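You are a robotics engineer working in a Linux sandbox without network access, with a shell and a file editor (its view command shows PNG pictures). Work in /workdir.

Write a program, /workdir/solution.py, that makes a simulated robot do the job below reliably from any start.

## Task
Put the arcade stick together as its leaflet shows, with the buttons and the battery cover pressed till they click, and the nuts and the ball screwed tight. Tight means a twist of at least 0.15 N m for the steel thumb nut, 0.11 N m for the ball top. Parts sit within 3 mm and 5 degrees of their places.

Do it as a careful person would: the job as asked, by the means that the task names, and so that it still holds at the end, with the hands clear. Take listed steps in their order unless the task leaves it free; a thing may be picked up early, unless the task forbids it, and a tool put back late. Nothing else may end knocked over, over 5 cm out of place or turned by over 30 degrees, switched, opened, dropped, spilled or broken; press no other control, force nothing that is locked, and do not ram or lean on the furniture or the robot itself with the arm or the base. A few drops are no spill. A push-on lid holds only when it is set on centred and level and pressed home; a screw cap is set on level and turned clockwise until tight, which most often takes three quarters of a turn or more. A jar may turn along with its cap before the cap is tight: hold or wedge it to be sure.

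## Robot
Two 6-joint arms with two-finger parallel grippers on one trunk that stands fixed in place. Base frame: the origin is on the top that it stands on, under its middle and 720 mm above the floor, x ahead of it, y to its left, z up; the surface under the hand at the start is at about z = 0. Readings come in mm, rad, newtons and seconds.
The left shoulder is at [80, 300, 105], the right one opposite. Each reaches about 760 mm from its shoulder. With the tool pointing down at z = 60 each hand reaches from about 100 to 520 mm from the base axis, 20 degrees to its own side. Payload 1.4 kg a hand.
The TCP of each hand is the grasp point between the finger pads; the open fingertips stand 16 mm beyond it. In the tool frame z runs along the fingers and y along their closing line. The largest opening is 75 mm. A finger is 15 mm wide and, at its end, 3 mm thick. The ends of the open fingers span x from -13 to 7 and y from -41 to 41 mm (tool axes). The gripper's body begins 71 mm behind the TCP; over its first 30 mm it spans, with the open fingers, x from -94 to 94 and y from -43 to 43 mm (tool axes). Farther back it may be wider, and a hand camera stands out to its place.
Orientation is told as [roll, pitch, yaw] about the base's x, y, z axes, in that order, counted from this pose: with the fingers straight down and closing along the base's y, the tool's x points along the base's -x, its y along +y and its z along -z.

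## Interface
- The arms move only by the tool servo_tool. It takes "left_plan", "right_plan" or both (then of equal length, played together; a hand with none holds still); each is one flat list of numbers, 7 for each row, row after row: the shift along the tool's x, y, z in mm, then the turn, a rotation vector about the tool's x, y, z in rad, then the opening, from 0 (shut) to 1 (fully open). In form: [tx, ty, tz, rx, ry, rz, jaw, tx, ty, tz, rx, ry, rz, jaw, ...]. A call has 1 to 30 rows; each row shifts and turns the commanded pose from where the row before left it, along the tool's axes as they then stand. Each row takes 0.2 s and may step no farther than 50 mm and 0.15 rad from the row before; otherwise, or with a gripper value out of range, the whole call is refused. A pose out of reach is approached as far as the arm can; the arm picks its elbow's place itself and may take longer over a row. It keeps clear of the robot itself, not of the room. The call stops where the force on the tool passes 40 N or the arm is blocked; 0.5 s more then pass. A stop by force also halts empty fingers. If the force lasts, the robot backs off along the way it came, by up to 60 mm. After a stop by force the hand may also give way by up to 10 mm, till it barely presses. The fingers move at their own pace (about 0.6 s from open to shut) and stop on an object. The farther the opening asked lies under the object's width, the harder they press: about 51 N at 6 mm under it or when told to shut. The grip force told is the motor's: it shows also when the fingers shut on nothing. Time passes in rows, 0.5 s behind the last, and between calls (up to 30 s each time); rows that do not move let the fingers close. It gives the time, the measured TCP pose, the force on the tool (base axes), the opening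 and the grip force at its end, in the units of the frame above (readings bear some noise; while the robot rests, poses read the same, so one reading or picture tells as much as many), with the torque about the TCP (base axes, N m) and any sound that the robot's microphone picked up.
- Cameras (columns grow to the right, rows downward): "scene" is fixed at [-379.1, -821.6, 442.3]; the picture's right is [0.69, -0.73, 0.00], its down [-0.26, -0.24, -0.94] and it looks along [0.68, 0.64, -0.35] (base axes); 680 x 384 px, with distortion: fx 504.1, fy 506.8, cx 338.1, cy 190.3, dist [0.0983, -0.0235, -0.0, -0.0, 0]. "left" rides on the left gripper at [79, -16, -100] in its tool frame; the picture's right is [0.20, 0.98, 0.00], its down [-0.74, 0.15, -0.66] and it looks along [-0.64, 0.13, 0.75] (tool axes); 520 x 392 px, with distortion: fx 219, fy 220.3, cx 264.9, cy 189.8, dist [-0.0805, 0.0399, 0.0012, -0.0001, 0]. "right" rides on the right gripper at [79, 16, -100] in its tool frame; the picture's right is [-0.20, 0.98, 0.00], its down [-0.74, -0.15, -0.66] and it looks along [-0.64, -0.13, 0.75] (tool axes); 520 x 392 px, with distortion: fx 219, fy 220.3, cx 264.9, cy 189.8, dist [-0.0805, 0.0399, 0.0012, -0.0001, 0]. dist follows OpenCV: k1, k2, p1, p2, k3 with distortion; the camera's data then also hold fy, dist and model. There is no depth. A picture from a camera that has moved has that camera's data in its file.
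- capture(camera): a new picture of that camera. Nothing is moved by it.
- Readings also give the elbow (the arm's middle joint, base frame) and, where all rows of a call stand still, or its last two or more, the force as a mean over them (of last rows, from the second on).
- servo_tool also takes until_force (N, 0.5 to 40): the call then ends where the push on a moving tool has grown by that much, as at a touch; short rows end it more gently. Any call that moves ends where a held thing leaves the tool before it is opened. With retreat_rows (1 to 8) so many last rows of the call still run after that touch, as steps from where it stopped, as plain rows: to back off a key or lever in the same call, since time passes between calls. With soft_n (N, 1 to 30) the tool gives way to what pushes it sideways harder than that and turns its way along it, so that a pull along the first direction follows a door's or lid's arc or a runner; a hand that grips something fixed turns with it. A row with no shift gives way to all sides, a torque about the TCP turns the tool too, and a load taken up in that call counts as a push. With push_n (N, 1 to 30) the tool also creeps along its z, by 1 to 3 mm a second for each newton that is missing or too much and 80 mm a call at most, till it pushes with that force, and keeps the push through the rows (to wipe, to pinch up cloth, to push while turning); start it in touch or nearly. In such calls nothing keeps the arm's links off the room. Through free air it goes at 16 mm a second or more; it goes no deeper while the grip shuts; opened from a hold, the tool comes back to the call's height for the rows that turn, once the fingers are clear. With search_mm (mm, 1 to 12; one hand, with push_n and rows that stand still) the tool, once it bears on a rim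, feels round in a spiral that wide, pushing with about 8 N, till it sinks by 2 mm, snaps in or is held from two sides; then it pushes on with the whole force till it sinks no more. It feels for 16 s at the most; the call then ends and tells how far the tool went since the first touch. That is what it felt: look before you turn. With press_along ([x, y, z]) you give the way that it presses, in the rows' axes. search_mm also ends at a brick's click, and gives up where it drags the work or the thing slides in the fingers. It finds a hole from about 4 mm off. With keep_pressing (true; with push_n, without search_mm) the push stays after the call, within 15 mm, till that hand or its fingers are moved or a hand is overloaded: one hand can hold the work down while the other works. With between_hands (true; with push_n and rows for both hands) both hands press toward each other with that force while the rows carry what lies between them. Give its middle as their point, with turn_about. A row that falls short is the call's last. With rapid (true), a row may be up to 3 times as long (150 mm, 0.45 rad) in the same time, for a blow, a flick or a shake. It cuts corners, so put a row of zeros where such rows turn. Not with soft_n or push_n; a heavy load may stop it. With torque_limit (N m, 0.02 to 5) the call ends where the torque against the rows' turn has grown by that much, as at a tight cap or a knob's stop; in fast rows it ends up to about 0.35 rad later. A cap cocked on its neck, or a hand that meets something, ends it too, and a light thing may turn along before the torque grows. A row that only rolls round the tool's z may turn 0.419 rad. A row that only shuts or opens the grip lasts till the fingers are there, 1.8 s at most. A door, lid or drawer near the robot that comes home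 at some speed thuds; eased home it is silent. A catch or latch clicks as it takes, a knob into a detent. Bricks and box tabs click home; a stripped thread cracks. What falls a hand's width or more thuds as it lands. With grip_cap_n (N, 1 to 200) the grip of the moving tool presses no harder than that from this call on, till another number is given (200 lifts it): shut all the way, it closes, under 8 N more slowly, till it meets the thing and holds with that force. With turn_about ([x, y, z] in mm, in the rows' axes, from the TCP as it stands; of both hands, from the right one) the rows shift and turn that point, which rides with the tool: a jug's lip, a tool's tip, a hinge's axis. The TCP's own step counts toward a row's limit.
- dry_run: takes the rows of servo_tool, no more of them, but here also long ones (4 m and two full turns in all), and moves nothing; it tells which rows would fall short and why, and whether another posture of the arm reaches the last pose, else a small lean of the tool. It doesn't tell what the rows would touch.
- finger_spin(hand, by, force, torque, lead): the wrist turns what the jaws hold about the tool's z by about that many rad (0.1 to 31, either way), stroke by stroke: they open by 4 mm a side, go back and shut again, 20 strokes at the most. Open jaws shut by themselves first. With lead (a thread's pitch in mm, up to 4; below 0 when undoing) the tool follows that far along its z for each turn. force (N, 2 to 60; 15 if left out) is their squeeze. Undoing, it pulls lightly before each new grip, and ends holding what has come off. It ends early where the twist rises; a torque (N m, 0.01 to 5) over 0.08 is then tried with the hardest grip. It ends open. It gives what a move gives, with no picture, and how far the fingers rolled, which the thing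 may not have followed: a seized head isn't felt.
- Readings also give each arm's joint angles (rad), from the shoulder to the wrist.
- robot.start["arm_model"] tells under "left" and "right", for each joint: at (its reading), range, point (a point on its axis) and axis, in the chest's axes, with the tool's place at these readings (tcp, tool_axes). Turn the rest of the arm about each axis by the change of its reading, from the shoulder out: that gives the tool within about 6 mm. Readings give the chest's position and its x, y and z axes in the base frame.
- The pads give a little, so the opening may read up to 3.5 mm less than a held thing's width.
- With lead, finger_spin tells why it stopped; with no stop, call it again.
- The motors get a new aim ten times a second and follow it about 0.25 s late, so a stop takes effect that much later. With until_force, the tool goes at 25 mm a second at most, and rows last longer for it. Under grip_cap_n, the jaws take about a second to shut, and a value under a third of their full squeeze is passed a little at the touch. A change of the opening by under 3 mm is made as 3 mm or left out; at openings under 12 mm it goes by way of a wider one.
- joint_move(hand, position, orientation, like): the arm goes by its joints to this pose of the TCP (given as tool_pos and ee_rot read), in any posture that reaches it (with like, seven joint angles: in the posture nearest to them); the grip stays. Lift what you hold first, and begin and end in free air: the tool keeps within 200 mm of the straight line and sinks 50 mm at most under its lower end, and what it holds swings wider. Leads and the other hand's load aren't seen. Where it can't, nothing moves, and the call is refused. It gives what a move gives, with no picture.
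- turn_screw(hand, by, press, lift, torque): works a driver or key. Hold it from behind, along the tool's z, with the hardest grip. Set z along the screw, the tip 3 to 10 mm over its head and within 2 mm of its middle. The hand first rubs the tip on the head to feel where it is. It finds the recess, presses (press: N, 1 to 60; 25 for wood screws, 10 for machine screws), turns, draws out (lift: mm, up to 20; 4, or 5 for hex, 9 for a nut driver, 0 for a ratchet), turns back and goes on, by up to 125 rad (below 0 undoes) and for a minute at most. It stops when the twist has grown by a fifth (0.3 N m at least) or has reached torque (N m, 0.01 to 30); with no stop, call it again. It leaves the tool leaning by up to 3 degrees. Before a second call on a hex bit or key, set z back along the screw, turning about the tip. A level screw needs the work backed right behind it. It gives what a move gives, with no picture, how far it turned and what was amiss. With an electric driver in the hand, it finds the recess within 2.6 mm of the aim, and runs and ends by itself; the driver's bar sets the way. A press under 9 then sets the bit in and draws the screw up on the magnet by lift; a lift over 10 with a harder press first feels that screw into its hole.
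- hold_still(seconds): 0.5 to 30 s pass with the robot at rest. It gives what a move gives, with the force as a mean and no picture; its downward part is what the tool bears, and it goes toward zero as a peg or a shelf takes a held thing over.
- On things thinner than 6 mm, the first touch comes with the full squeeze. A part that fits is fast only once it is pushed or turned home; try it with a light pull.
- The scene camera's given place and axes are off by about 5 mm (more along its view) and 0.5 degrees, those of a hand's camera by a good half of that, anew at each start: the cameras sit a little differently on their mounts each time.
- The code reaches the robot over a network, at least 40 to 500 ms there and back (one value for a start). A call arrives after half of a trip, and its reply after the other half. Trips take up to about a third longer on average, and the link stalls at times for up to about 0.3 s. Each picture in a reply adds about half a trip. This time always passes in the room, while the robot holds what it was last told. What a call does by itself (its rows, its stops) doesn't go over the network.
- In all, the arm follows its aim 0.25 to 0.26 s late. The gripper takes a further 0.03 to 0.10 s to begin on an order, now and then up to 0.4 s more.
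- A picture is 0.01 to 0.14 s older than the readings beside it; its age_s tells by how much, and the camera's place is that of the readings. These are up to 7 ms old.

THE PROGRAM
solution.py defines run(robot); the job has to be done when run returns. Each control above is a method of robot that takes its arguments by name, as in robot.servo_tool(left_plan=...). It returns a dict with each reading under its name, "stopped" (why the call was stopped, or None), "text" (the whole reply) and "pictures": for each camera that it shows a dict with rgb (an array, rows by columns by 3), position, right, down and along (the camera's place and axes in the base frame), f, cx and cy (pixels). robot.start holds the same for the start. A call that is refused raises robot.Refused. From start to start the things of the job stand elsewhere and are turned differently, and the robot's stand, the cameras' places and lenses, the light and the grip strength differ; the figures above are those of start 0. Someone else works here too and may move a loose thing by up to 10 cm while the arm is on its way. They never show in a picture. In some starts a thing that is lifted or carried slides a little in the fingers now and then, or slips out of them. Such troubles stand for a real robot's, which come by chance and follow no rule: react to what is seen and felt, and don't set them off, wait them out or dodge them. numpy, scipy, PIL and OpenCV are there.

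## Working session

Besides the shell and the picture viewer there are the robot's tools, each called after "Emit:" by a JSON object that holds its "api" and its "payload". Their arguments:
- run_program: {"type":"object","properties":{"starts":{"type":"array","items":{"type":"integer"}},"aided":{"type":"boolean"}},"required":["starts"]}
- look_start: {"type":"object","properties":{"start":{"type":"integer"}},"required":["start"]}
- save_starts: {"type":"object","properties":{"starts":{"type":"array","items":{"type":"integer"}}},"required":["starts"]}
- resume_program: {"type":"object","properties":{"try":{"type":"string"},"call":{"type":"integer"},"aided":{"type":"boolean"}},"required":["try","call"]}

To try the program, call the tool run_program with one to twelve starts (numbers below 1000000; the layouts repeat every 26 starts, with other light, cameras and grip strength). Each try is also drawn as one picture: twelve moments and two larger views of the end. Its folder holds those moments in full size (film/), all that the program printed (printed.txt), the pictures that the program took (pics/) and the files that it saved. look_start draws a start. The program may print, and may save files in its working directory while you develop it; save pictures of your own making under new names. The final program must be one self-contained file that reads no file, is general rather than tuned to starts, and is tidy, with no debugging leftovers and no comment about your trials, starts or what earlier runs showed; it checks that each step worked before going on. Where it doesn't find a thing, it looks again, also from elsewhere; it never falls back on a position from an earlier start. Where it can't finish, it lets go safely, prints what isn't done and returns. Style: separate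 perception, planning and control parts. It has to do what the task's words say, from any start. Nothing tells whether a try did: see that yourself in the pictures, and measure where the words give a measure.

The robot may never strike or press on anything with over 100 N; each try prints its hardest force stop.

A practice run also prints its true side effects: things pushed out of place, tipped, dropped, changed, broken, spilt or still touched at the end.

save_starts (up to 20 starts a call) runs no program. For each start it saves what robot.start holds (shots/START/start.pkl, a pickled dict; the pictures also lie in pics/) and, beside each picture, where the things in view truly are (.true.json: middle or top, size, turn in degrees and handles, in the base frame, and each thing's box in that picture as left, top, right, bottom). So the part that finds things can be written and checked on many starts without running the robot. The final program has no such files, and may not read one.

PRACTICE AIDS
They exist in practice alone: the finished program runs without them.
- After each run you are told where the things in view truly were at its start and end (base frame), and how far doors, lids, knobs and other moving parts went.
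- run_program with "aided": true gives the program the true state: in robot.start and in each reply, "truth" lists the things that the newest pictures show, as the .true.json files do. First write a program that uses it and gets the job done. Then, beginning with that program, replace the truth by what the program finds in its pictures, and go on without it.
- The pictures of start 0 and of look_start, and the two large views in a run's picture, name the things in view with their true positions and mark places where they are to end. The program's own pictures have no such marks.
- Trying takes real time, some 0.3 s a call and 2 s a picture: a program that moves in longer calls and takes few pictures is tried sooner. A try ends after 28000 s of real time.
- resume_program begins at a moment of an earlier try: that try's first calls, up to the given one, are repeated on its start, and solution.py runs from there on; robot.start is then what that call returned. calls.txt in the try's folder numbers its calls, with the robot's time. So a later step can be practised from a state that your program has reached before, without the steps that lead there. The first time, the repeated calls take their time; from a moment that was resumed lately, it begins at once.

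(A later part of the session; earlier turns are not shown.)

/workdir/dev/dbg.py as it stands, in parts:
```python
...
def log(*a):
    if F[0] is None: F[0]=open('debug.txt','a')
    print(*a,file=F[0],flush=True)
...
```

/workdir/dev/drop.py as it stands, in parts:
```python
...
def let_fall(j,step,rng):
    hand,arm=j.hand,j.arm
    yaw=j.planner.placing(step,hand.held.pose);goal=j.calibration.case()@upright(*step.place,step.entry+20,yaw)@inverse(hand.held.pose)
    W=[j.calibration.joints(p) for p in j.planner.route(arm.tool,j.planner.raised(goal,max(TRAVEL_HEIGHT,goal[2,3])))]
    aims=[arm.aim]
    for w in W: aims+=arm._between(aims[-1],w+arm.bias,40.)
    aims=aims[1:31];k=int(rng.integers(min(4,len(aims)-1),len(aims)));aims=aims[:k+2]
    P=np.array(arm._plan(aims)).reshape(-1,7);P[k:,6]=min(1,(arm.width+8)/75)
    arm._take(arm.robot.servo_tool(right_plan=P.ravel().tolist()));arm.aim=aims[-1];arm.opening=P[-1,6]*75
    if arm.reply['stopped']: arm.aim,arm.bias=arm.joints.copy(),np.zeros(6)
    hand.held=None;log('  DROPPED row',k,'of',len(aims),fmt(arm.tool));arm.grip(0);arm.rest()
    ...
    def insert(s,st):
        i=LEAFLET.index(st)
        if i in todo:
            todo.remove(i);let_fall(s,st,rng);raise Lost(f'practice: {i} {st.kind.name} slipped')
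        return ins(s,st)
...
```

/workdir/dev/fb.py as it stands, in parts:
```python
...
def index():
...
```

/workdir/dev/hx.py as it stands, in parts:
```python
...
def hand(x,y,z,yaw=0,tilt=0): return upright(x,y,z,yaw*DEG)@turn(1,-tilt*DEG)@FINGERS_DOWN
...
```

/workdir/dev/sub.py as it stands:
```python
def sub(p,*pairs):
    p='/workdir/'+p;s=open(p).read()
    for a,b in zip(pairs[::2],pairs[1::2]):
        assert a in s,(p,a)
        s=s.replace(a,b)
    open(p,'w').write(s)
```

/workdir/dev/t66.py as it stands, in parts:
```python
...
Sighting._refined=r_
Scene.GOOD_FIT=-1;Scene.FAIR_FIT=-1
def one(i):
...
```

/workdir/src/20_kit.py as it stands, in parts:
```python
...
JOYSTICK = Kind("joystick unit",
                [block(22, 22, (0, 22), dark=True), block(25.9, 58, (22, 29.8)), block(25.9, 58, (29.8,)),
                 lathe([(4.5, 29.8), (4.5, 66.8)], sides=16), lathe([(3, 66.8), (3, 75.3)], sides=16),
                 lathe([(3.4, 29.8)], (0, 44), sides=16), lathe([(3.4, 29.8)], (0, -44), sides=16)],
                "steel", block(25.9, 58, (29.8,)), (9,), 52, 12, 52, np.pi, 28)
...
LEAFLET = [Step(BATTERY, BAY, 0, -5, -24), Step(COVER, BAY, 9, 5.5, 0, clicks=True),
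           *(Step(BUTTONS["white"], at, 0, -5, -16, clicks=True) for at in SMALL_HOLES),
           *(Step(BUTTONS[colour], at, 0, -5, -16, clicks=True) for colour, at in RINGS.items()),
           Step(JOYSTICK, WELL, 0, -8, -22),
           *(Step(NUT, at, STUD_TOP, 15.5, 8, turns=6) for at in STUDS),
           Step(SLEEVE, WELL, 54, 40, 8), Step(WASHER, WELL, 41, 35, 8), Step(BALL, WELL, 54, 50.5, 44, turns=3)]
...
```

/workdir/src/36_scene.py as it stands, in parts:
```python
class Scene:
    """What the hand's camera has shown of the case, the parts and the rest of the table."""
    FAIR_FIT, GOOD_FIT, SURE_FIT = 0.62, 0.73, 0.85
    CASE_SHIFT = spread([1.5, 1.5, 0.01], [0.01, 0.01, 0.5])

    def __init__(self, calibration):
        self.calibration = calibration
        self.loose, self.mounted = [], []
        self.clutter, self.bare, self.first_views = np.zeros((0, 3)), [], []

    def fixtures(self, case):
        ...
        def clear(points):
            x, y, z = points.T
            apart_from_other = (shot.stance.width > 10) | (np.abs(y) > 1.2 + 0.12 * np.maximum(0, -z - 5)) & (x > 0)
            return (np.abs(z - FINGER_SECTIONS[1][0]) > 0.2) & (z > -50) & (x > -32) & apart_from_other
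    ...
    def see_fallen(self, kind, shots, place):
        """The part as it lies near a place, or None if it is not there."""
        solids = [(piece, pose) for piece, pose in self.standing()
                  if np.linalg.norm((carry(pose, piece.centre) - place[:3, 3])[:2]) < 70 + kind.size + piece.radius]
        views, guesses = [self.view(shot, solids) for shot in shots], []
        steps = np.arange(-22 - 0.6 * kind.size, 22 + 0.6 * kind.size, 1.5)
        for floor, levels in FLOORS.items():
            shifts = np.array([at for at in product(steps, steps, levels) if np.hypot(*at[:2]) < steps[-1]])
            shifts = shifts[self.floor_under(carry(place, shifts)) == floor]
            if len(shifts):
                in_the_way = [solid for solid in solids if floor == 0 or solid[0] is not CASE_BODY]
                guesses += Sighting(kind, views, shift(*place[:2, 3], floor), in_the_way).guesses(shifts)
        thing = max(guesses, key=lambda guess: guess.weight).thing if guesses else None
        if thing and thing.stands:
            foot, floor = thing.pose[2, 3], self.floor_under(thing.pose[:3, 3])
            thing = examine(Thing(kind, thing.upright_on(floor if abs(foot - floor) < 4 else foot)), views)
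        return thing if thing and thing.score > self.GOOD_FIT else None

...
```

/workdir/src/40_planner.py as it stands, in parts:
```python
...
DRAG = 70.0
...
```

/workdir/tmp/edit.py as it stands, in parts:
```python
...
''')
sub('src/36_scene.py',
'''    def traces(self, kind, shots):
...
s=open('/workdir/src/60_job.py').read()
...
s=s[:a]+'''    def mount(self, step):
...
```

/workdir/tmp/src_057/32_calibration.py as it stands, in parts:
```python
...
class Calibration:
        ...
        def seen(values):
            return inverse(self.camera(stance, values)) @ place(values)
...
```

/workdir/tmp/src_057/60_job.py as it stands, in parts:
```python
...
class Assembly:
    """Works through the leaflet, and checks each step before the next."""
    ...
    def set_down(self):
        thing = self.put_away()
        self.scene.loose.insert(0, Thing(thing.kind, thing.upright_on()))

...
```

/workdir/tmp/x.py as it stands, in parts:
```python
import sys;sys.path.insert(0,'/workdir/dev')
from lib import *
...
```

```bash
cd /workdir && cat > dev/drop2.py <<'EOF'
"""practice only: a few steps of the leaflet, with a fall in some of them; one search per fall"""
from drop import *
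import drop,dbg
class Quit(Exception): pass
def go(robot,plans):
    st=int(os.getcwd().split('start')[-1]);steps,falls=plans(st)
    mount=Assembly.mount;track=Assembly.track_down
    def m(s,step):
        if LEAFLET.index(step) not in steps: return
        try: mount(s,step)
        except (Quit,Trouble) as t:
            log('  GAVEUP',t);print('GAVEUP',step.kind.name,t)
            if step.kind is JOYSTICK: steps.clear()
            if s.hand.held: s.set_down()
    def t(s,k):
        try: return track(s,k)
        except Trouble as e: raise Quit(str(e))
    Assembly.mount=m;Assembly.track_down=t
    ts=Assembly.take_stock
    def take_stock(s,shots,least=Scene.SURE_FIT):
        done=[x.kind for x in s.scene.mounted];kinds=[x.kind for x in LEAFLET]
        for k in done+([s.hand.held.kind] if s.hand.held else []): kinds.remove(k)
        s.scene.take_stock(shots,kinds,least)
    Assembly.take_stock=take_stock
    drop.go(robot,only=falls)
EOF
python - <<'EOF'
import sys;sys.path.insert(0,'/workdir/dev')
from sub import sub
sub('dev/drop.py',"k=int(rng.integers(min(4,len(aims)-1),len(aims)))","k=int(rng.integers(min(4 if rng.random()<.4 else 2*len(aims)//3,len(aims)-1),len(aims)))")
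EOF
for i in $(seq 55); do [ -s tmp/t66_all.txt ] && break; sleep 10; done; cat tmp/t66_all.txt
```

```text
15 battery pack [322.   6.  17.] 0 off 6 z0 | err 38 tilt 133 s 0.26 t 13 WRONG
42 white button [ 427. -541.   15.] 121 off 20 z0 | err 7 tilt 118 s 0.91 t 7 WRONG
58 white button [ 369. -560.   14.] 80 off 24 z0 | err 1 tilt 79 s 0.72 t 6 ok
66 green button [ 460. -482.   16.] 80 off 17 z0 | err 999 tilt 0 s 0.00 t 3 WRONG
67 green button [ 460. -482.   16.] 80 off 53 z0 | err 57 tilt 82 s 0.91 t 9 WRONG
81 red button [ 308. -349.   14.] 180 off 11 z0 | err 2 tilt 136 s 0.75 t 11 WRONG
97 orange button [ 233. -130.   38.] 80 off 7 z46 | err 12 tilt 87 s 0.59 t 11 WRONG
134 thumb nut [ 249. -274.   11.] 90 off 5 z0 | err 2 tilt 103 s 0.67 t 9 ok
9 battery pack [ 342. -380.   15.] 90 off 13 z0 | err 1 tilt 176 s 0.84 t 22 WRONG
59 white button [ 369. -560.   14.] 80 off 346 z46 | err 356 tilt 178 s 0.58 t 6 WRONG
0.62 right 115 wrong 4; 0.66 right 115 wrong 4; 0.7 right 114 wrong 4; 0.73 right 113 wrong 4; of 182 t 18.6
```

```bash
cd /workdir && python - <<'EOF'
import sys;sys.path.insert(0,'/workdir/dev')
from sub import sub
sub('src/36_scene.py','FAIR_FIT, GOOD_FIT, SURE_FIT = 0.62, 0.73, 0.85','FAIR_FIT, FALLEN_FIT, GOOD_FIT, SURE_FIT = 0.62, 0.66, 0.73, 0.85',
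'thing and thing.score > self.GOOD_FIT','thing and thing.score > self.FALLEN_FIT')
sub('dev/t66.py','Scene.GOOD_FIT=-1','Scene.FALLEN_FIT=-1')
EOF
cp -r src tmp/src_058
cat > solution.py <<'EOF'
import sys
sys.path.insert(0,'/workdir/dev')
import drop2
def plans(st):
    if st==432: return set(range(11)),[]
    return [({0,1,2,4,7,10},[1,2,4,7,10]),({5,6,8,9,10},[6,8,9,10]),({10,11,13,14},[10,11,13,14])][st%3]
def run(robot): drop2.go(robot,plans)
EOF
```

```text
(no output)
```

Emit:
{"api": "run_program", "payload": {"starts": [432,141,142,143,144,145,146,147], "aided": true}}

```text
start 432: the program ran to its end; ended at 536 s after 472 calls; force stops 0; side effects: none; picture: runs/058_start432/film.png
truly, at the start (base frame, mm): arcade stick case middle [305.0, -206.0, 32.0], turned -85.0 degrees; joystick unit middle [492.0, -185.0, 38.0], turned -1.0 degrees; shaft sleeve middle [319.0, -4.0, 17.0], turned -101.0 degrees; dust washer middle [212.0, -14.0, 6.0], turned -102.0 degrees; battery cover middle [263.0, -411.0, 7.0], turned -69.0 degrees; white arcade button middle [474.0, -509.0, 14.0], turned -94.0 degrees; white arcade button middle [367.0, -526.0, 14.0], turned -72.0 degrees; red arcade button middle [331.0, -393.0, 14.0], turned -82.0 degrees; yellow arcade button middle [389.0, -457.0, 14.0], turned -86.0 degrees; green arcade button middle [401.0, -390.0, 14.0], turned -108.0 degrees; blue arcade button middle [308.0, -485.0, 14.0], turned -85.0 degrees; orange arcade button middle [456.0, -282.0, 14.0], turned -81.0 degrees; purple arcade button middle [477.0, -427.0, 14.0], turned -54.0 degrees; steel thumb nut middle [282.0, 42.0, 5.0], turned -67.0 degrees; steel thumb nut middle [468.0, -91.0, 5.0], turned -113.0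 degrees; ball top middle [461.0, 16.0, 16.0], turned -98.0 degrees
truly, at the end (base frame, mm): arcade stick case middle [305.0, -206.0, 32.0], turned -85.0 degrees; joystick unit middle [289.0, -119.0, 62.0], turned 95.0 degrees; shaft sleeve middle [319.0, -4.0, 17.0], turned -101.0 degrees; dust washer middle [212.0, -14.0, 6.0], turned -102.0 degrees; battery cover middle [363.0, -187.0, 53.0], turned 95.0 degrees; white arcade button middle [376.0, -306.0, 45.0], turned -59.0 degrees; white arcade button middle [373.0, -263.0, 45.0], turned -53.0 degrees; red arcade button middle [307.0, -210.0, 45.0], turned -47.0 degrees; yellow arcade button middle [319.0, -257.0, 45.0], turned -51.0 degrees; green arcade button middle [321.0, -305.0, 45.0], turned -89.0 degrees; blue arcade button middle [253.0, -210.0, 45.0], turned -36.0 degrees; orange arcade button middle [265.0, -257.0, 45.0], turned -77.0 degrees; purple arcade button middle [267.0, -305.0, 45.0], turned -34.0 degrees; steel thumb nut middle [282.0, 42.0, 5.0], turned -67.0 degrees; steel thumb nut middle [468.0, -91.0, 5.0], turned -113.0 degrees; ball top middle [461.0, 16.0, 16.0], turned -98.0 degrees
The arcade stick is put together.
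clock 535.7 calls 472

start 141: the program ran to its end; ended at 1248 s after 853 calls; force stops 1, the hardest at 40 N; side effects: none; picture: runs/058_start141/film.png
truly, at the start (base frame, mm): arcade stick case middle [317.0, -202.0, 32.0], turned -99.0 degrees; joystick unit middle [472.0, -154.0, 38.0], turned 1.0 degrees; shaft sleeve middle [315.0, -18.0, 17.0], turned -93.0 degrees; dust washer middle [396.0, 26.0, 6.0], turned -68.0 degrees; battery pack middle [210.0, -448.0, 17.0], turned -81.0 degrees; battery cover middle [264.0, -402.0, 7.0], turned -90.0 degrees; white arcade button middle [349.0, -470.0, 14.0], turned -94.0 degrees; white arcade button middle [473.0, -513.0, 14.0], turned -66.0 degrees; red arcade button middle [324.0, -395.0, 14.0], turned -95.0 degrees; yellow arcade button middle [277.0, -498.0, 14.0], turned -69.0 degrees; green arcade button middle [474.0, -293.0, 14.0], turned -94.0 degrees; blue arcade button middle [389.0, -406.0, 14.0], turned -81.0 degrees; orange arcade button middle [450.0, -382.0, 14.0], turned -88.0 degrees; purple arcade button middle [473.0, -458.0, 14.0], turned -98.0 degrees; steel thumb nut middle [325.0, 72.0, 5.0], turned -123.0 degrees; steel thumb nut middle [490.0, -57.0, 5.0], turned -116.0 degrees
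truly, at the end (base frame, mm): arcade stick case middle [317.0, -201.0, 32.0], turned -99.0 degrees; joystick unit middle [323.0, -113.0, 62.0], turned 81.0 degrees; shaft sleeve middle [315.0, -18.0, 17.0], turned -93.0 degrees; dust washer middle [396.0, 26.0, 6.0], turned -68.0 degrees; battery cover middle [377.0, -197.0, 53.0], turned 80.0 degrees; white arcade button middle [370.0, -272.0, 45.0], turned -173.0 degrees; white arcade button middle [473.0, -513.0, 14.0], turned -66.0 degrees; red arcade button middle [321.0, -398.0, 14.0], turned -96.0 degrees; yellow arcade button middle [277.0, -498.0, 14.0], turned -69.0 degrees; green arcade button middle [310.0, -301.0, 45.0], turned -71.0 degrees; blue arcade button middle [388.0, -405.0, 14.0], turned -81.0 degrees; orange arcade button middle [450.0, -382.0, 14.0], turned -88.0 degrees; purple arcade button middle [257.0, -289.0, 45.0], turned -78.0 degrees; steel thumb nut middle [325.0, 72.0, 5.0], turned -123.0 degrees; steel thumb nut middle [490.0, -57.0, 5.0], turned -116.0 degrees; ball top middle [460.0, 16.0, 16.0], turned -109.0 degrees
Trying again: practice: 1 battery cover slipped.
Trying again: practice: 2 white button slipped.
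Trying again: practice: 4 green button slipped.
Trying again: practice: 7 purple button slipped.
Trying again: practice: 10 joystick unit slipped.
The arcade stick is put together.
clock 1248.4 calls 853

start 142: the program ran to its end; ended at 975 s after 693 calls; force stops 0; side effects: none; picture: runs/058_start142/film.png
truly, at the start (base frame, mm): arcade stick case middle [275.0, -202.0, 32.0], turned -95.0 degrees; joystick unit middle [418.0, -188.0, 38.0], turned -2.0 degrees; shaft sleeve middle [421.0, -104.0, 17.0], turned -81.0 degrees; dust washer middle [234.0, -14.0, 6.0], turned -105.0 degrees; battery pack middle [125.0, -371.0, 17.0], turned -103.0 degrees; battery cover middle [207.0, -424.0, 7.0], turned -82.0 degrees; white arcade button middle [367.0, -405.0, 14.0], turned -100.0 degrees; white arcade button middle [358.0, -536.0, 14.0], turned -95.0 degrees; red arcade button middle [269.0, -392.0, 14.0], turned -70.0 degrees; yellow arcade button middle [350.0, -463.0, 14.0], turned -87.0 degrees; green arcade button middle [438.0, -306.0, 14.0], turned -102.0 degrees; blue arcade button middle [264.0, -492.0, 14.0], turned -99.0 degrees; orange arcade button middle [449.0, -387.0, 14.0], turned -85.0 degrees; purple arcade button middle [496.0, -460.0, 14.0], turned -70.0 degrees; steel thumb nut middle [289.0, 31.0, 5.0], turned -100.0 degrees; steel thumb nut middle [354.0, 6.0, 5.0], turned -119.0 degrees
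truly, at the end (base frame, mm): arcade stick case middle [275.0, -202.0, 32.0], turned -95.0 degrees; joystick unit middle [273.0, -113.0, 62.0], turned 85.0 degrees; shaft sleeve middle [421.0, -104.0, 17.0], turned -81.0 degrees; dust washer middle [234.0, -14.0, 6.0], turned -105.0 degrees; battery pack middle [125.0, -371.0, 17.0], turned -103.0 degrees; battery cover middle [207.0, -424.0, 7.0], turned -82.0 degrees; white arcade button middle [367.0, -405.0, 14.0], turned -100.0 degrees; white arcade button middle [358.0, -536.0, 14.0], turned -95.0 degrees; red arcade button middle [-62.0, -160.0, 16.0], turned 37.0 degrees; yellow arcade button middle [281.0, -255.0, 45.0], turned -46.0 degrees; green arcade button middle [438.0, -306.0, 14.0], turned -102.0 degrees; blue arcade button middle [223.0, -198.0, 45.0], turned -38.0 degrees; orange arcade button middle [61.0, -46.0, 16.0], turned 5.0 degrees; purple arcade button middle [496.0, -460.0, 14.0], turned -70.0 degrees; steel thumb nut middle [289.0, 31.0, 5.0], turned -100.0 degrees; steel thumb nut middle [354.0, 6.0, 5.0], turned -119.0 degrees
Trying again: practice: 6 red button slipped.
Trying again: the red button slipped out of the fingers.
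Trying again: the red button slipped out of the fingers.
Trying again: the red button slipped out of the fingers.
Trying again: the red button slipped out of the fingers.
Trying again: the red button slipped out of the fingers.
GAVEUP the red button could not be set in
GAVEUP red button the red button could not be set in
Trying again: practice: 8 orange button slipped.
GAVEUP orange button the orange button is not in sight
Trying again: practice: 9 blue button slipped.
Trying again: practice: 10 joystick unit slipped.
The arcade stick is put together.
clock 974.7 calls 693

start 143: the program ran to its end; ended at 1325 s after 831 calls; force stops 0; side effects: none; picture: runs/058_start143/film.png
truly, at the start (base frame, mm): arcade stick case middle [335.0, -155.0, 32.0], turned -90.0 degrees; joystick unit middle [486.0, -133.0, 38.0], turned 3.0 degrees; shaft sleeve middle [496.0, -13.0, 17.0], turned -75.0 degrees; battery pack middle [248.0, -454.0, 17.0], turned -109.0 degrees; battery cover middle [182.0, -280.0, 7.0], turned -116.0 degrees; white arcade button middle [274.0, -352.0, 14.0], turned -103.0 degrees; white arcade button middle [303.0, -429.0, 14.0], turned -80.0 degrees; red arcade button middle [332.0, -341.0, 14.0], turned -68.0 degrees; yellow arcade button middle [410.0, -405.0, 14.0], turned -95.0 degrees; green arcade button middle [490.0, -231.0, 14.0], turned -70.0 degrees; blue arcade button middle [399.0, -345.0, 14.0], turned -71.0 degrees; orange arcade button middle [475.0, -327.0, 14.0], turned -88.0 degrees; purple arcade button middle [485.0, -404.0, 14.0], turned -99.0 degrees; steel thumb nut middle [390.0, 101.0, 5.0], turned -109.0 degrees; ball top middle [480.0, 43.0, 16.0], turned -91.0 degrees; rocker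 module middle [368.0, 195.0, 19.0], turned -90.0 degrees
truly, at the end (base frame, mm): arcade stick case middle [335.0, -155.0, 32.0], turned -90.0 degrees; joystick unit middle [327.0, -67.0, 62.0], turned 90.0 degrees; shaft sleeve middle [327.0, -68.0, 71.0], turned -52.0 degrees; dust washer middle [326.0, -69.0, 60.0], turned -67.0 degrees; battery pack middle [247.0, -446.0, 17.0], turned -108.0 degrees; battery cover middle [182.0, -280.0, 7.0], turned -116.0 degrees; white arcade button middle [274.0, -352.0, 14.0], turned -103.0 degrees; white arcade button middle [303.0, -429.0, 14.0], turned -80.0 degrees; red arcade button middle [332.0, -341.0, 14.0], turned -68.0 degrees; yellow arcade button middle [410.0, -405.0, 14.0], turned -95.0 degrees; green arcade button middle [490.0, -231.0, 14.0], turned -70.0 degrees; blue arcade button middle [399.0, -345.0, 14.0], turned -71.0 degrees; orange arcade button middle [475.0, -327.0, 14.0], turned -88.0 degrees; purple arcade button middle [485.0, -404.0, 14.0], turned -99.0 degrees; steel thumb nut middle [390.0, 104.0, 5.0], turned -112.0 degrees; ball top middle [481.0, 44.0, 16.0], turned -91.0 degrees
Trying again: practice: 10 joystick unit slipped.
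Trying again: the arm was stopped (something is in the way).
Trying again: no joystick unit stands on the table.
Trying again: practice: 11 thumb nut slipped.
Trying again: the thumb nut slipped out of the fingers.
GAVEUP thumb nut the thumb nut is not in sight
Trying again: practice: 13 shaft sleeve slipped.
Trying again: practice: 14 dust washer slipped.
The arcade stick is put together.
clock 1324.9 calls 831

start 144: the program ran to its end; ended at 1451 s after 832 calls; force stops 0; side effects: none; picture: runs/058_start144/film.png
truly, at the start (base frame, mm): arcade stick case middle [297.0, -214.0, 32.0], turned -88.0 degrees; joystick unit middle [433.0, -137.0, 38.0], turned 2.0 degrees; shaft sleeve middle [264.0, -7.0, 17.0], turned -85.0 degrees; dust washer middle [157.0, -72.0, 6.0], turned -95.0 degrees; battery pack middle [172.0, -520.0, 17.0], turned -84.0 degrees; battery cover middle [132.0, -384.0, 7.0], turned -63.0 degrees; white arcade button middle [403.0, -465.0, 14.0], turned -109.0 degrees; white arcade button middle [382.0, -522.0, 14.0], turned -94.0 degrees; red arcade button middle [289.0, -403.0, 14.0], turned -98.0 degrees; yellow arcade button middle [337.0, -462.0, 14.0], turned -92.0 degrees; green arcade button middle [349.0, -403.0, 14.0], turned -95.0 degrees; blue arcade button middle [246.0, -461.0, 14.0], turned -65.0 degrees; orange arcade button middle [416.0, -401.0, 14.0], turned -86.0 degrees; purple arcade button middle [489.0, -456.0, 14.0], turned -92.0 degrees; steel thumb nut middle [164.0, 0.0, 5.0], turned -104.0 degrees; steel thumb nut middle [308.0, 83.0, 5.0], turned -74.0 degrees
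truly, at the end (base frame, mm): arcade stick case middle [297.0, -214.0, 32.0], turned -88.0 degrees; joystick unit middle [286.0, -127.0, 62.0], turned 92.0 degrees; shaft sleeve middle [264.0, -7.0, 17.0], turned -85.0 degrees; dust washer middle [157.0, -72.0, 6.0], turned -95.0 degrees; battery pack middle [356.0, -198.0, 39.0], turned 92.0 degrees; battery cover middle [343.0, -373.0, 7.0], turned -2.0 degrees; white arcade button middle [463.0, -403.0, 14.0], turned 121.0 degrees; white arcade button middle [382.0, -522.0, 14.0], turned -94.0 degrees; red arcade button middle [289.0, -403.0, 14.0], turned -98.0 degrees; yellow arcade button middle [337.0, -462.0, 14.0], turned -92.0 degrees; blue arcade button middle [246.0, -461.0, 14.0], turned -65.0 degrees; orange arcade button middle [416.0, -401.0, 14.0], turned -86.0 degrees; purple arcade button middle [404.0, -257.0, 16.0], turned 23.0 degrees; steel thumb nut middle [164.0, 0.0, 5.0], turned -104.0 degrees; steel thumb nut middle [308.0, 83.0, 5.0], turned -74.0 degrees; ball top middle [420.0, 2.0, 16.0], turned -106.0 degrees
Trying again: practice: 1 battery cover slipped.
GAVEUP battery cover the battery cover is not in sight
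Trying again: practice: 2 white button slipped.
GAVEUP white button the white button is not in sight
Trying again: practice: 4 green button slipped.
GAVEUP green button the green button is not in sight
Trying again: practice: 7 purple button slipped.
Trying again: the arm was stopped (something is in the way).
Trying again: no purple button stands on the table.
Trying again: the arm was stopped (something is in the way).
Trying again: no purple button stands on the table.
Trying again: the arm was stopped (something is in the way).
GAVEUP the purple button could not be set in
GAVEUP purple button the purple button could not be set in
Trying again: practice: 10 joystick unit slipped.
The arcade stick is put together.
clock 1450.6 calls 832

start 145: the program ran to its end; ended at 922 s after 660 calls; force stops 0; side effects: none; picture: runs/058_start145/film.png
truly, at the start (base frame, mm): arcade stick case middle [252.0, -203.0, 32.0], turned -98.0 degrees; joystick unit middle [417.0, -277.0, 38.0], turned 6.0 degrees; shaft sleeve middle [202.0, -15.0, 17.0], turned -100.0 degrees; battery pack middle [138.0, -481.0, 17.0], turned -115.0 degrees; battery cover middle [226.0, -399.0, 7.0], turned -101.0 degrees; white arcade button middle [320.0, -528.0, 14.0], turned -91.0 degrees; white arcade button middle [389.0, -535.0, 14.0], turned -84.0 degrees; red arcade button middle [292.0, -394.0, 14.0], turned -113.0 degrees; yellow arcade button middle [361.0, -465.0, 14.0], turned -94.0 degrees; green arcade button middle [355.0, -390.0, 14.0], turned -101.0 degrees; blue arcade button middle [244.0, -477.0, 14.0], turned -67.0 degrees; orange arcade button middle [429.0, -382.0, 14.0], turned -88.0 degrees; purple arcade button middle [466.0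, -471.0, 14.0], turned -78.0 degrees; steel thumb nut middle [276.0, 71.0, 5.0], turned -93.0 degrees; steel thumb nut middle [225.0, 71.0, 5.0], turned -79.0 degrees; yellow mister bottle middle [142.0, -642.0, 46.0], turned -99.0 degrees
truly, at the end (base frame, mm): arcade stick case middle [252.0, -203.0, 32.0], turned -98.0 degrees; joystick unit middle [255.0, -114.0, 62.0], turned 83.0 degrees; shaft sleeve middle [202.0, -15.0, 17.0], turned -100.0 degrees; battery pack middle [138.0, -481.0, 17.0], turned -115.0 degrees; battery cover middle [226.0, -399.0, 7.0], turned -101.0 degrees; white arcade button middle [320.0, -528.0, 14.0], turned -91.0 degrees; white arcade button middle [389.0, -535.0, 14.0], turned -84.0 degrees; red arcade button middle [253.0, -207.0, 45.0], turned 34.0 degrees; yellow arcade button middle [255.0, -256.0, 45.0], turned -71.0 degrees; green arcade button middle [355.0, -390.0, 14.0], turned -101.0 degrees; orange arcade button middle [202.0, -244.0, 45.0], turned -100.0 degrees; purple arcade button middle [466.0, -471.0, 14.0], turned -78.0 degrees; steel thumb nut middle [276.0, 71.0, 5.0], turned -93.0 degrees; steel thumb nut middle [225.0, 71.0, 5.0], turned -79.0 degrees; ball top middle [430.0, -56.0, 16.0], turned -76.0 degrees; cover plate middle [408.0, 350.0, 7.0], turned -90.0 degrees
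Trying again: practice: 6 red button slipped.
Trying again: practice: 8 orange button slipped.
Trying again: practice: 9 blue button slipped.
Trying again: practice: 10 joystick unit slipped.
The arcade stick is put together.
clock 921.7 calls 660

start 146: the program ran to its end; ended at 449 s after 242 calls; force stops 0; side effects: as lever is still touched; picture: runs/058_start146/film.png
truly, at the start (base frame, mm): arcade stick case middle [305.0, -206.0, 32.0], turned -85.0 degrees; joystick unit middle [492.0, -185.0, 38.0], turned -1.0 degrees; shaft sleeve middle [319.0, -4.0, 17.0], turned -101.0 degrees; dust washer middle [212.0, -14.0, 6.0], turned -102.0 degrees; battery pack middle [147.0, -399.0, 17.0], turned -71.0 degrees; battery cover middle [263.0, -411.0, 7.0], turned -69.0 degrees; white arcade button middle [474.0, -509.0, 14.0], turned -94.0 degrees; white arcade button middle [367.0, -526.0, 14.0], turned -72.0 degrees; red arcade button middle [331.0, -393.0, 14.0], turned -82.0 degrees; yellow arcade button middle [389.0, -457.0, 14.0], turned -86.0 degrees; green arcade button middle [401.0, -390.0, 14.0], turned -108.0 degrees; blue arcade button middle [308.0, -485.0, 14.0], turned -85.0 degrees; orange arcade button middle [456.0, -282.0, 14.0], turned -81.0 degrees; purple arcade button middle [477.0, -427.0, 14.0], turned -54.0 degrees; steel thumb nut middle [282.0, 42.0, 5.0], turned -67.0 degrees; steel thumb nut middle [468.0, -91.0, 5.0], turned -113.0 degrees
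truly, at the end (base frame, mm): arcade stick case middle [305.0, -206.0, 32.0], turned -85.0 degrees; joystick unit middle [289.0, -376.0, 152.0], turned 4.0 degrees; shaft sleeve middle [319.0, -4.0, 17.0], turned -101.0 degrees; dust washer middle [212.0, -14.0, 6.0], turned -102.0 degrees; battery pack middle [147.0, -399.0, 17.0], turned -71.0 degrees; battery cover middle [263.0, -411.0, 7.0], turned -69.0 degrees; white arcade button middle [474.0, -509.0, 14.0], turned -94.0 degrees; white arcade button middle [367.0, -526.0, 14.0], turned -72.0 degrees; red arcade button middle [331.0, -393.0, 14.0], turned -82.0 degrees; yellow arcade button middle [389.0, -457.0, 14.0], turned -86.0 degrees; green arcade button middle [401.0, -390.0, 14.0], turned -108.0 degrees; blue arcade button middle [308.0, -485.0, 14.0], turned -85.0 degrees; orange arcade button middle [456.0, -282.0, 14.0], turned -81.0 degrees; purple arcade button middle [477.0, -427.0, 14.0], turned -54.0 degrees; steel thumb nut middle [282.0, 42.0, 5.0], turned -67.0 degrees; steel thumb nut middle [468.0, -91.0, 5.0], turned -113.0 degrees
Trying again: practice: 10 joystick unit slipped.
Trying again: the hand finds no way to a place.
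Trying again: the hand finds no way to a place.
Trying again: the arm was stopped (something is in the way).
Trying again: the hand finds no way to a place.
Trying again: the arm was stopped (something is in the way).
GAVEUP the joystick unit could not be set in
GAVEUP joystick unit the joystick unit could not be set in
Stopped: the hand finds no way to a place. Not done: joystick unit, thumb nut, thumb nut, shaft sleeve, dust washer, ball top.
clock 448.9 calls 242

start 147: the program ran to its end; ended at 1309 s after 874 calls; force stops 0; side effects: none; picture: runs/058_start147/film.png
truly, at the start (base frame, mm): arcade stick case middle [261.0, -202.0, 32.0], turned -94.0 degrees; joystick unit middle [434.0, -184.0, 38.0], turned 3.0 degrees; shaft sleeve middle [204.0, -22.0, 17.0], turned -62.0 degrees; dust washer middle [111.0, -40.0, 6.0], turned -93.0 degrees; battery cover middle [200.0, -413.0, 7.0], turned -111.0 degrees; white arcade button middle [307.0, -517.0, 14.0], turned -116.0 degrees; white arcade button middle [406.0, -534.0, 14.0], turned -104.0 degrees; red arcade button middle [282.0, -392.0, 14.0], turned -119.0 degrees; yellow arcade button middle [342.0, -450.0, 14.0], turned -92.0 degrees; green arcade button middle [359.0, -381.0, 14.0], turned -76.0 degrees; blue arcade button middle [228.0, -495.0, 14.0], turned -110.0 degrees; orange arcade button middle [416.0, -376.0, 14.0], turned -85.0 degrees; purple arcade button middle [401.0, -456.0, 14.0], turned -86.0 degrees; steel thumb nut middle [399.0, -87.0, 5.0], turned -69.0 degrees; steel thumb nut middle [275.0, 91.0, 5.0], turned -89.0 degrees; ball top middle [412.0, 8.0, 16.0], turned -70.0 degrees
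truly, at the end (base frame, mm): arcade stick case middle [261.0, -202.0, 32.0], turned -94.0 degrees; joystick unit middle [260.0, -114.0, 62.0], turned 86.0 degrees; shaft sleeve middle [204.0, -22.0, 17.0], turned -62.0 degrees; dust washer middle [111.0, -40.0, 6.0], turned -93.0 degrees; battery cover middle [321.0, -192.0, 53.0], turned -93.0 degrees; white arcade button middle [320.0, -268.0, 45.0], turned -85.0 degrees; white arcade button middle [406.0, -534.0, 14.0], turned -104.0 degrees; red arcade button middle [282.0, -392.0, 14.0], turned -119.0 degrees; yellow arcade button middle [342.0, -450.0, 14.0], turned -92.0 degrees; green arcade button middle [262.0, -302.0, 45.0], turned -73.0 degrees; blue arcade button middle [228.0, -495.0, 14.0], turned -110.0 degrees; orange arcade button middle [416.0, -376.0, 14.0], turned -85.0 degrees; purple arcade button middle [116.0, -211.0, 14.0], turned 179.0 degrees; steel thumb nut middle [399.0, -87.0, 5.0], turned -69.0 degrees; steel thumb nut middle [275.0, 91.0, 5.0], turned -89.0 degrees; ball top middle [412.0, 8.0, 16.0], turned -70.0 degrees
Trying again: practice: 1 battery cover slipped.
Trying again: practice: 2 white button slipped.
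Trying again: practice: 4 green button slipped.
Trying again: practice: 7 purple button slipped.
Trying again: the purple button slipped out of the fingers.
Trying again: the purple button slipped out of the fingers.
GAVEUP purple button the purple button is not in sight
Trying again: practice: 10 joystick unit slipped.
The arcade stick is put together.
clock 1309.0 calls 874
```

```bash
cd /workdir; cat > dev/fx.py <<'EOF'
"""the story of the falls in a run: fx.py run step..."""
import sys,re
step=None
for l in open(f'/workdir/runs/{sys.argv[1]}/debug.txt'):
    if l.startswith('==='): step=l.split()[1];seen=set()
    if step in sys.argv[2:] and re.search(r'FALL (?!seen)|TROUBLE|TRUTH|DROPPED|GAVEUP|^===|CHECKPOINT ck_r|topped|SETDOWN|DRAG',l):
        if 'TRUTH' in l:
            T=[(t[1],t[4]) for t in eval(l[l.index('['):]) if 'case' not in t[0]]
            T=[t for t in T if str(t) not in seen];seen.update(map(str,T))
            if T: print('   T',*[f'{[int(v) for v in a]} {b}' for a,b in T])
        else: print(l.strip()[:170])
EOF
python dev/fx.py 058_start144 1 2 4 7; python dev/fx.py 058_start146 10
```

```text
=== 1 battery cover t 127.3
DROPPED row 21 of 23 [ 328.5 -322.2  151.4] yaw 111.9 tilt 170.9
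TROUBLE practice: 1 battery cover slipped
   T [356, -198, 39] 0 [344, -382, 19] 133
CHECKPOINT ck_r1 call 126
FALL traces [[348, -200, 46], [267, -296, 46], [258, -236, 46], [210, -251, 46], [222, -293, 46], [216, -344, 46], [537, 16, 0]] 7
FALL near [ 348. -200.   46.] views 4 -> None #168
FALL near [ 267. -296.   46.] views 4 -> None #181
FALL near [ 258. -236.   46.] views 4 -> None #193
FALL near [ 210. -251.   46.] views 4 -> None #206
FALL near [ 222. -293.   46.] views 4 -> None #219
FALL near [ 216. -344.   46.] views 4 -> None #232
TROUBLE the battery cover is not in sight
GAVEUP the battery cover is not in sight
=== 2 white button t 440.4
DROPPED row 7 of 9 [ 367.1 -304.3  149.8] yaw 29.3 tilt 179.8
TROUBLE practice: 2 white button slipped
   T [458, -388, 14] 80 [382, -522, 14] 0
CHECKPOINT ck_r2 call 268
FALL traces [[348, -200, 46], [453, -395, 0], [315, 163, 0], [408, 163, 0]] 4
FALL near [ 348. -200.   46.] views 4 -> None #312
FALL near [ 453. -395.    0.] views 4 -> None #326
FALL near [315. 163.   0.] views 4 -> None #338
FALL near [408. 163.   0.] views 4 -> None #353
TROUBLE the white button is not in sight
GAVEUP the white button is not in sight
=== 4 green button t 660.6
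DROPPED row 7 of 8 [ 300.4 -317.2  148.2] yaw 148.2 tilt 179.7
TROUBLE practice: 4 green button slipped
   T [104, -227, 16] 80
CHECKPOINT ck_r3 call 422
FALL traces [] 0
TROUBLE the green button is not in sight
GAVEUP the green button is not in sight
=== 7 purple button t 821.5
DROPPED row 7 of 9 [ 330.7 -355.9  172.2] yaw -10.4 tilt 170.8
TROUBLE practice: 7 purple button slipped
   T [404, -257, 16] 80
CHECKPOINT ck_r4 call 481
FALL traces [[408, -254, 0], [249, -329, 46]] 2
FALL near [ 408. -254.    0.] views 4 -> [ 395.8 -259.    15.6] tilt 81 s 0.92 #524
FALL waist lean 20 rel 61 roll -73 open 48
TROUBLE the arm was stopped (something is in the way)
TROUBLE no purple button stands on the table
CHECKPOINT ck_r5 call 575
FALL traces [[408, -254, 0], [249, -329, 46]] 2
FALL near [ 408. -254.    0.] views 4 -> [ 396.3 -259.    15.8] tilt 80 s 0.94 #618
FALL waist lean 20 rel 61 roll -73 open 48
TROUBLE the arm was stopped (something is in the way)
TROUBLE no purple button stands on the table
CHECKPOINT ck_r6 call 668
FALL traces [[408, -254, 0], [252, -329, 46]] 2
FALL near [ 408. -254.    0.] views 4 -> [ 396.1 -258.9   16.4] tilt 81 s 0.94 #711
FALL waist lean 20 rel 61 roll -78 open 48
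TROUBLE the arm was stopped (something is in the way)
TROUBLE the purple button could not be set in
GAVEUP the purple button could not be set in
GAVEUP the purple button could not be set in
=== 10 joystick unit t 73.7
DROPPED row 11 of 13 [ 326.7 -121.1  147.7] yaw 53.6 tilt 173.6
TROUBLE practice: 10 joystick unit slipped
   T [293, -190, 66] 117
CHECKPOINT ck_r1 call 115
FALL traces [[474, -89, 0], [543, -188, 0], [309, -185, 46], [351, -209, 46], [264, -293, 46]] 5
FALL near [474. -89.   0.] views 4 -> None #158
FALL near [ 543. -188.    0.] views 4 -> None #172
FALL near [ 309. -185.   46.] views 4 -> [ 299.4 -189.5   65.1] tilt 117 s 0.78 #184
FALL waist lean 40 rel 77 roll 37 open 75
TROUBLE the hand finds no way to a place
TROUBLE the hand finds no way to a place
TROUBLE the arm was stopped (something is in the way)
TROUBLE the hand finds no way to a place
TROUBLE the arm was stopped (something is in the way)
TROUBLE the joystick unit could not be set in
GAVEUP the joystick unit could not be set in
GAVEUP the joystick unit could not be set in
TROUBLE the hand finds no way to a place
TROUBLE the hand finds no way to a place
```

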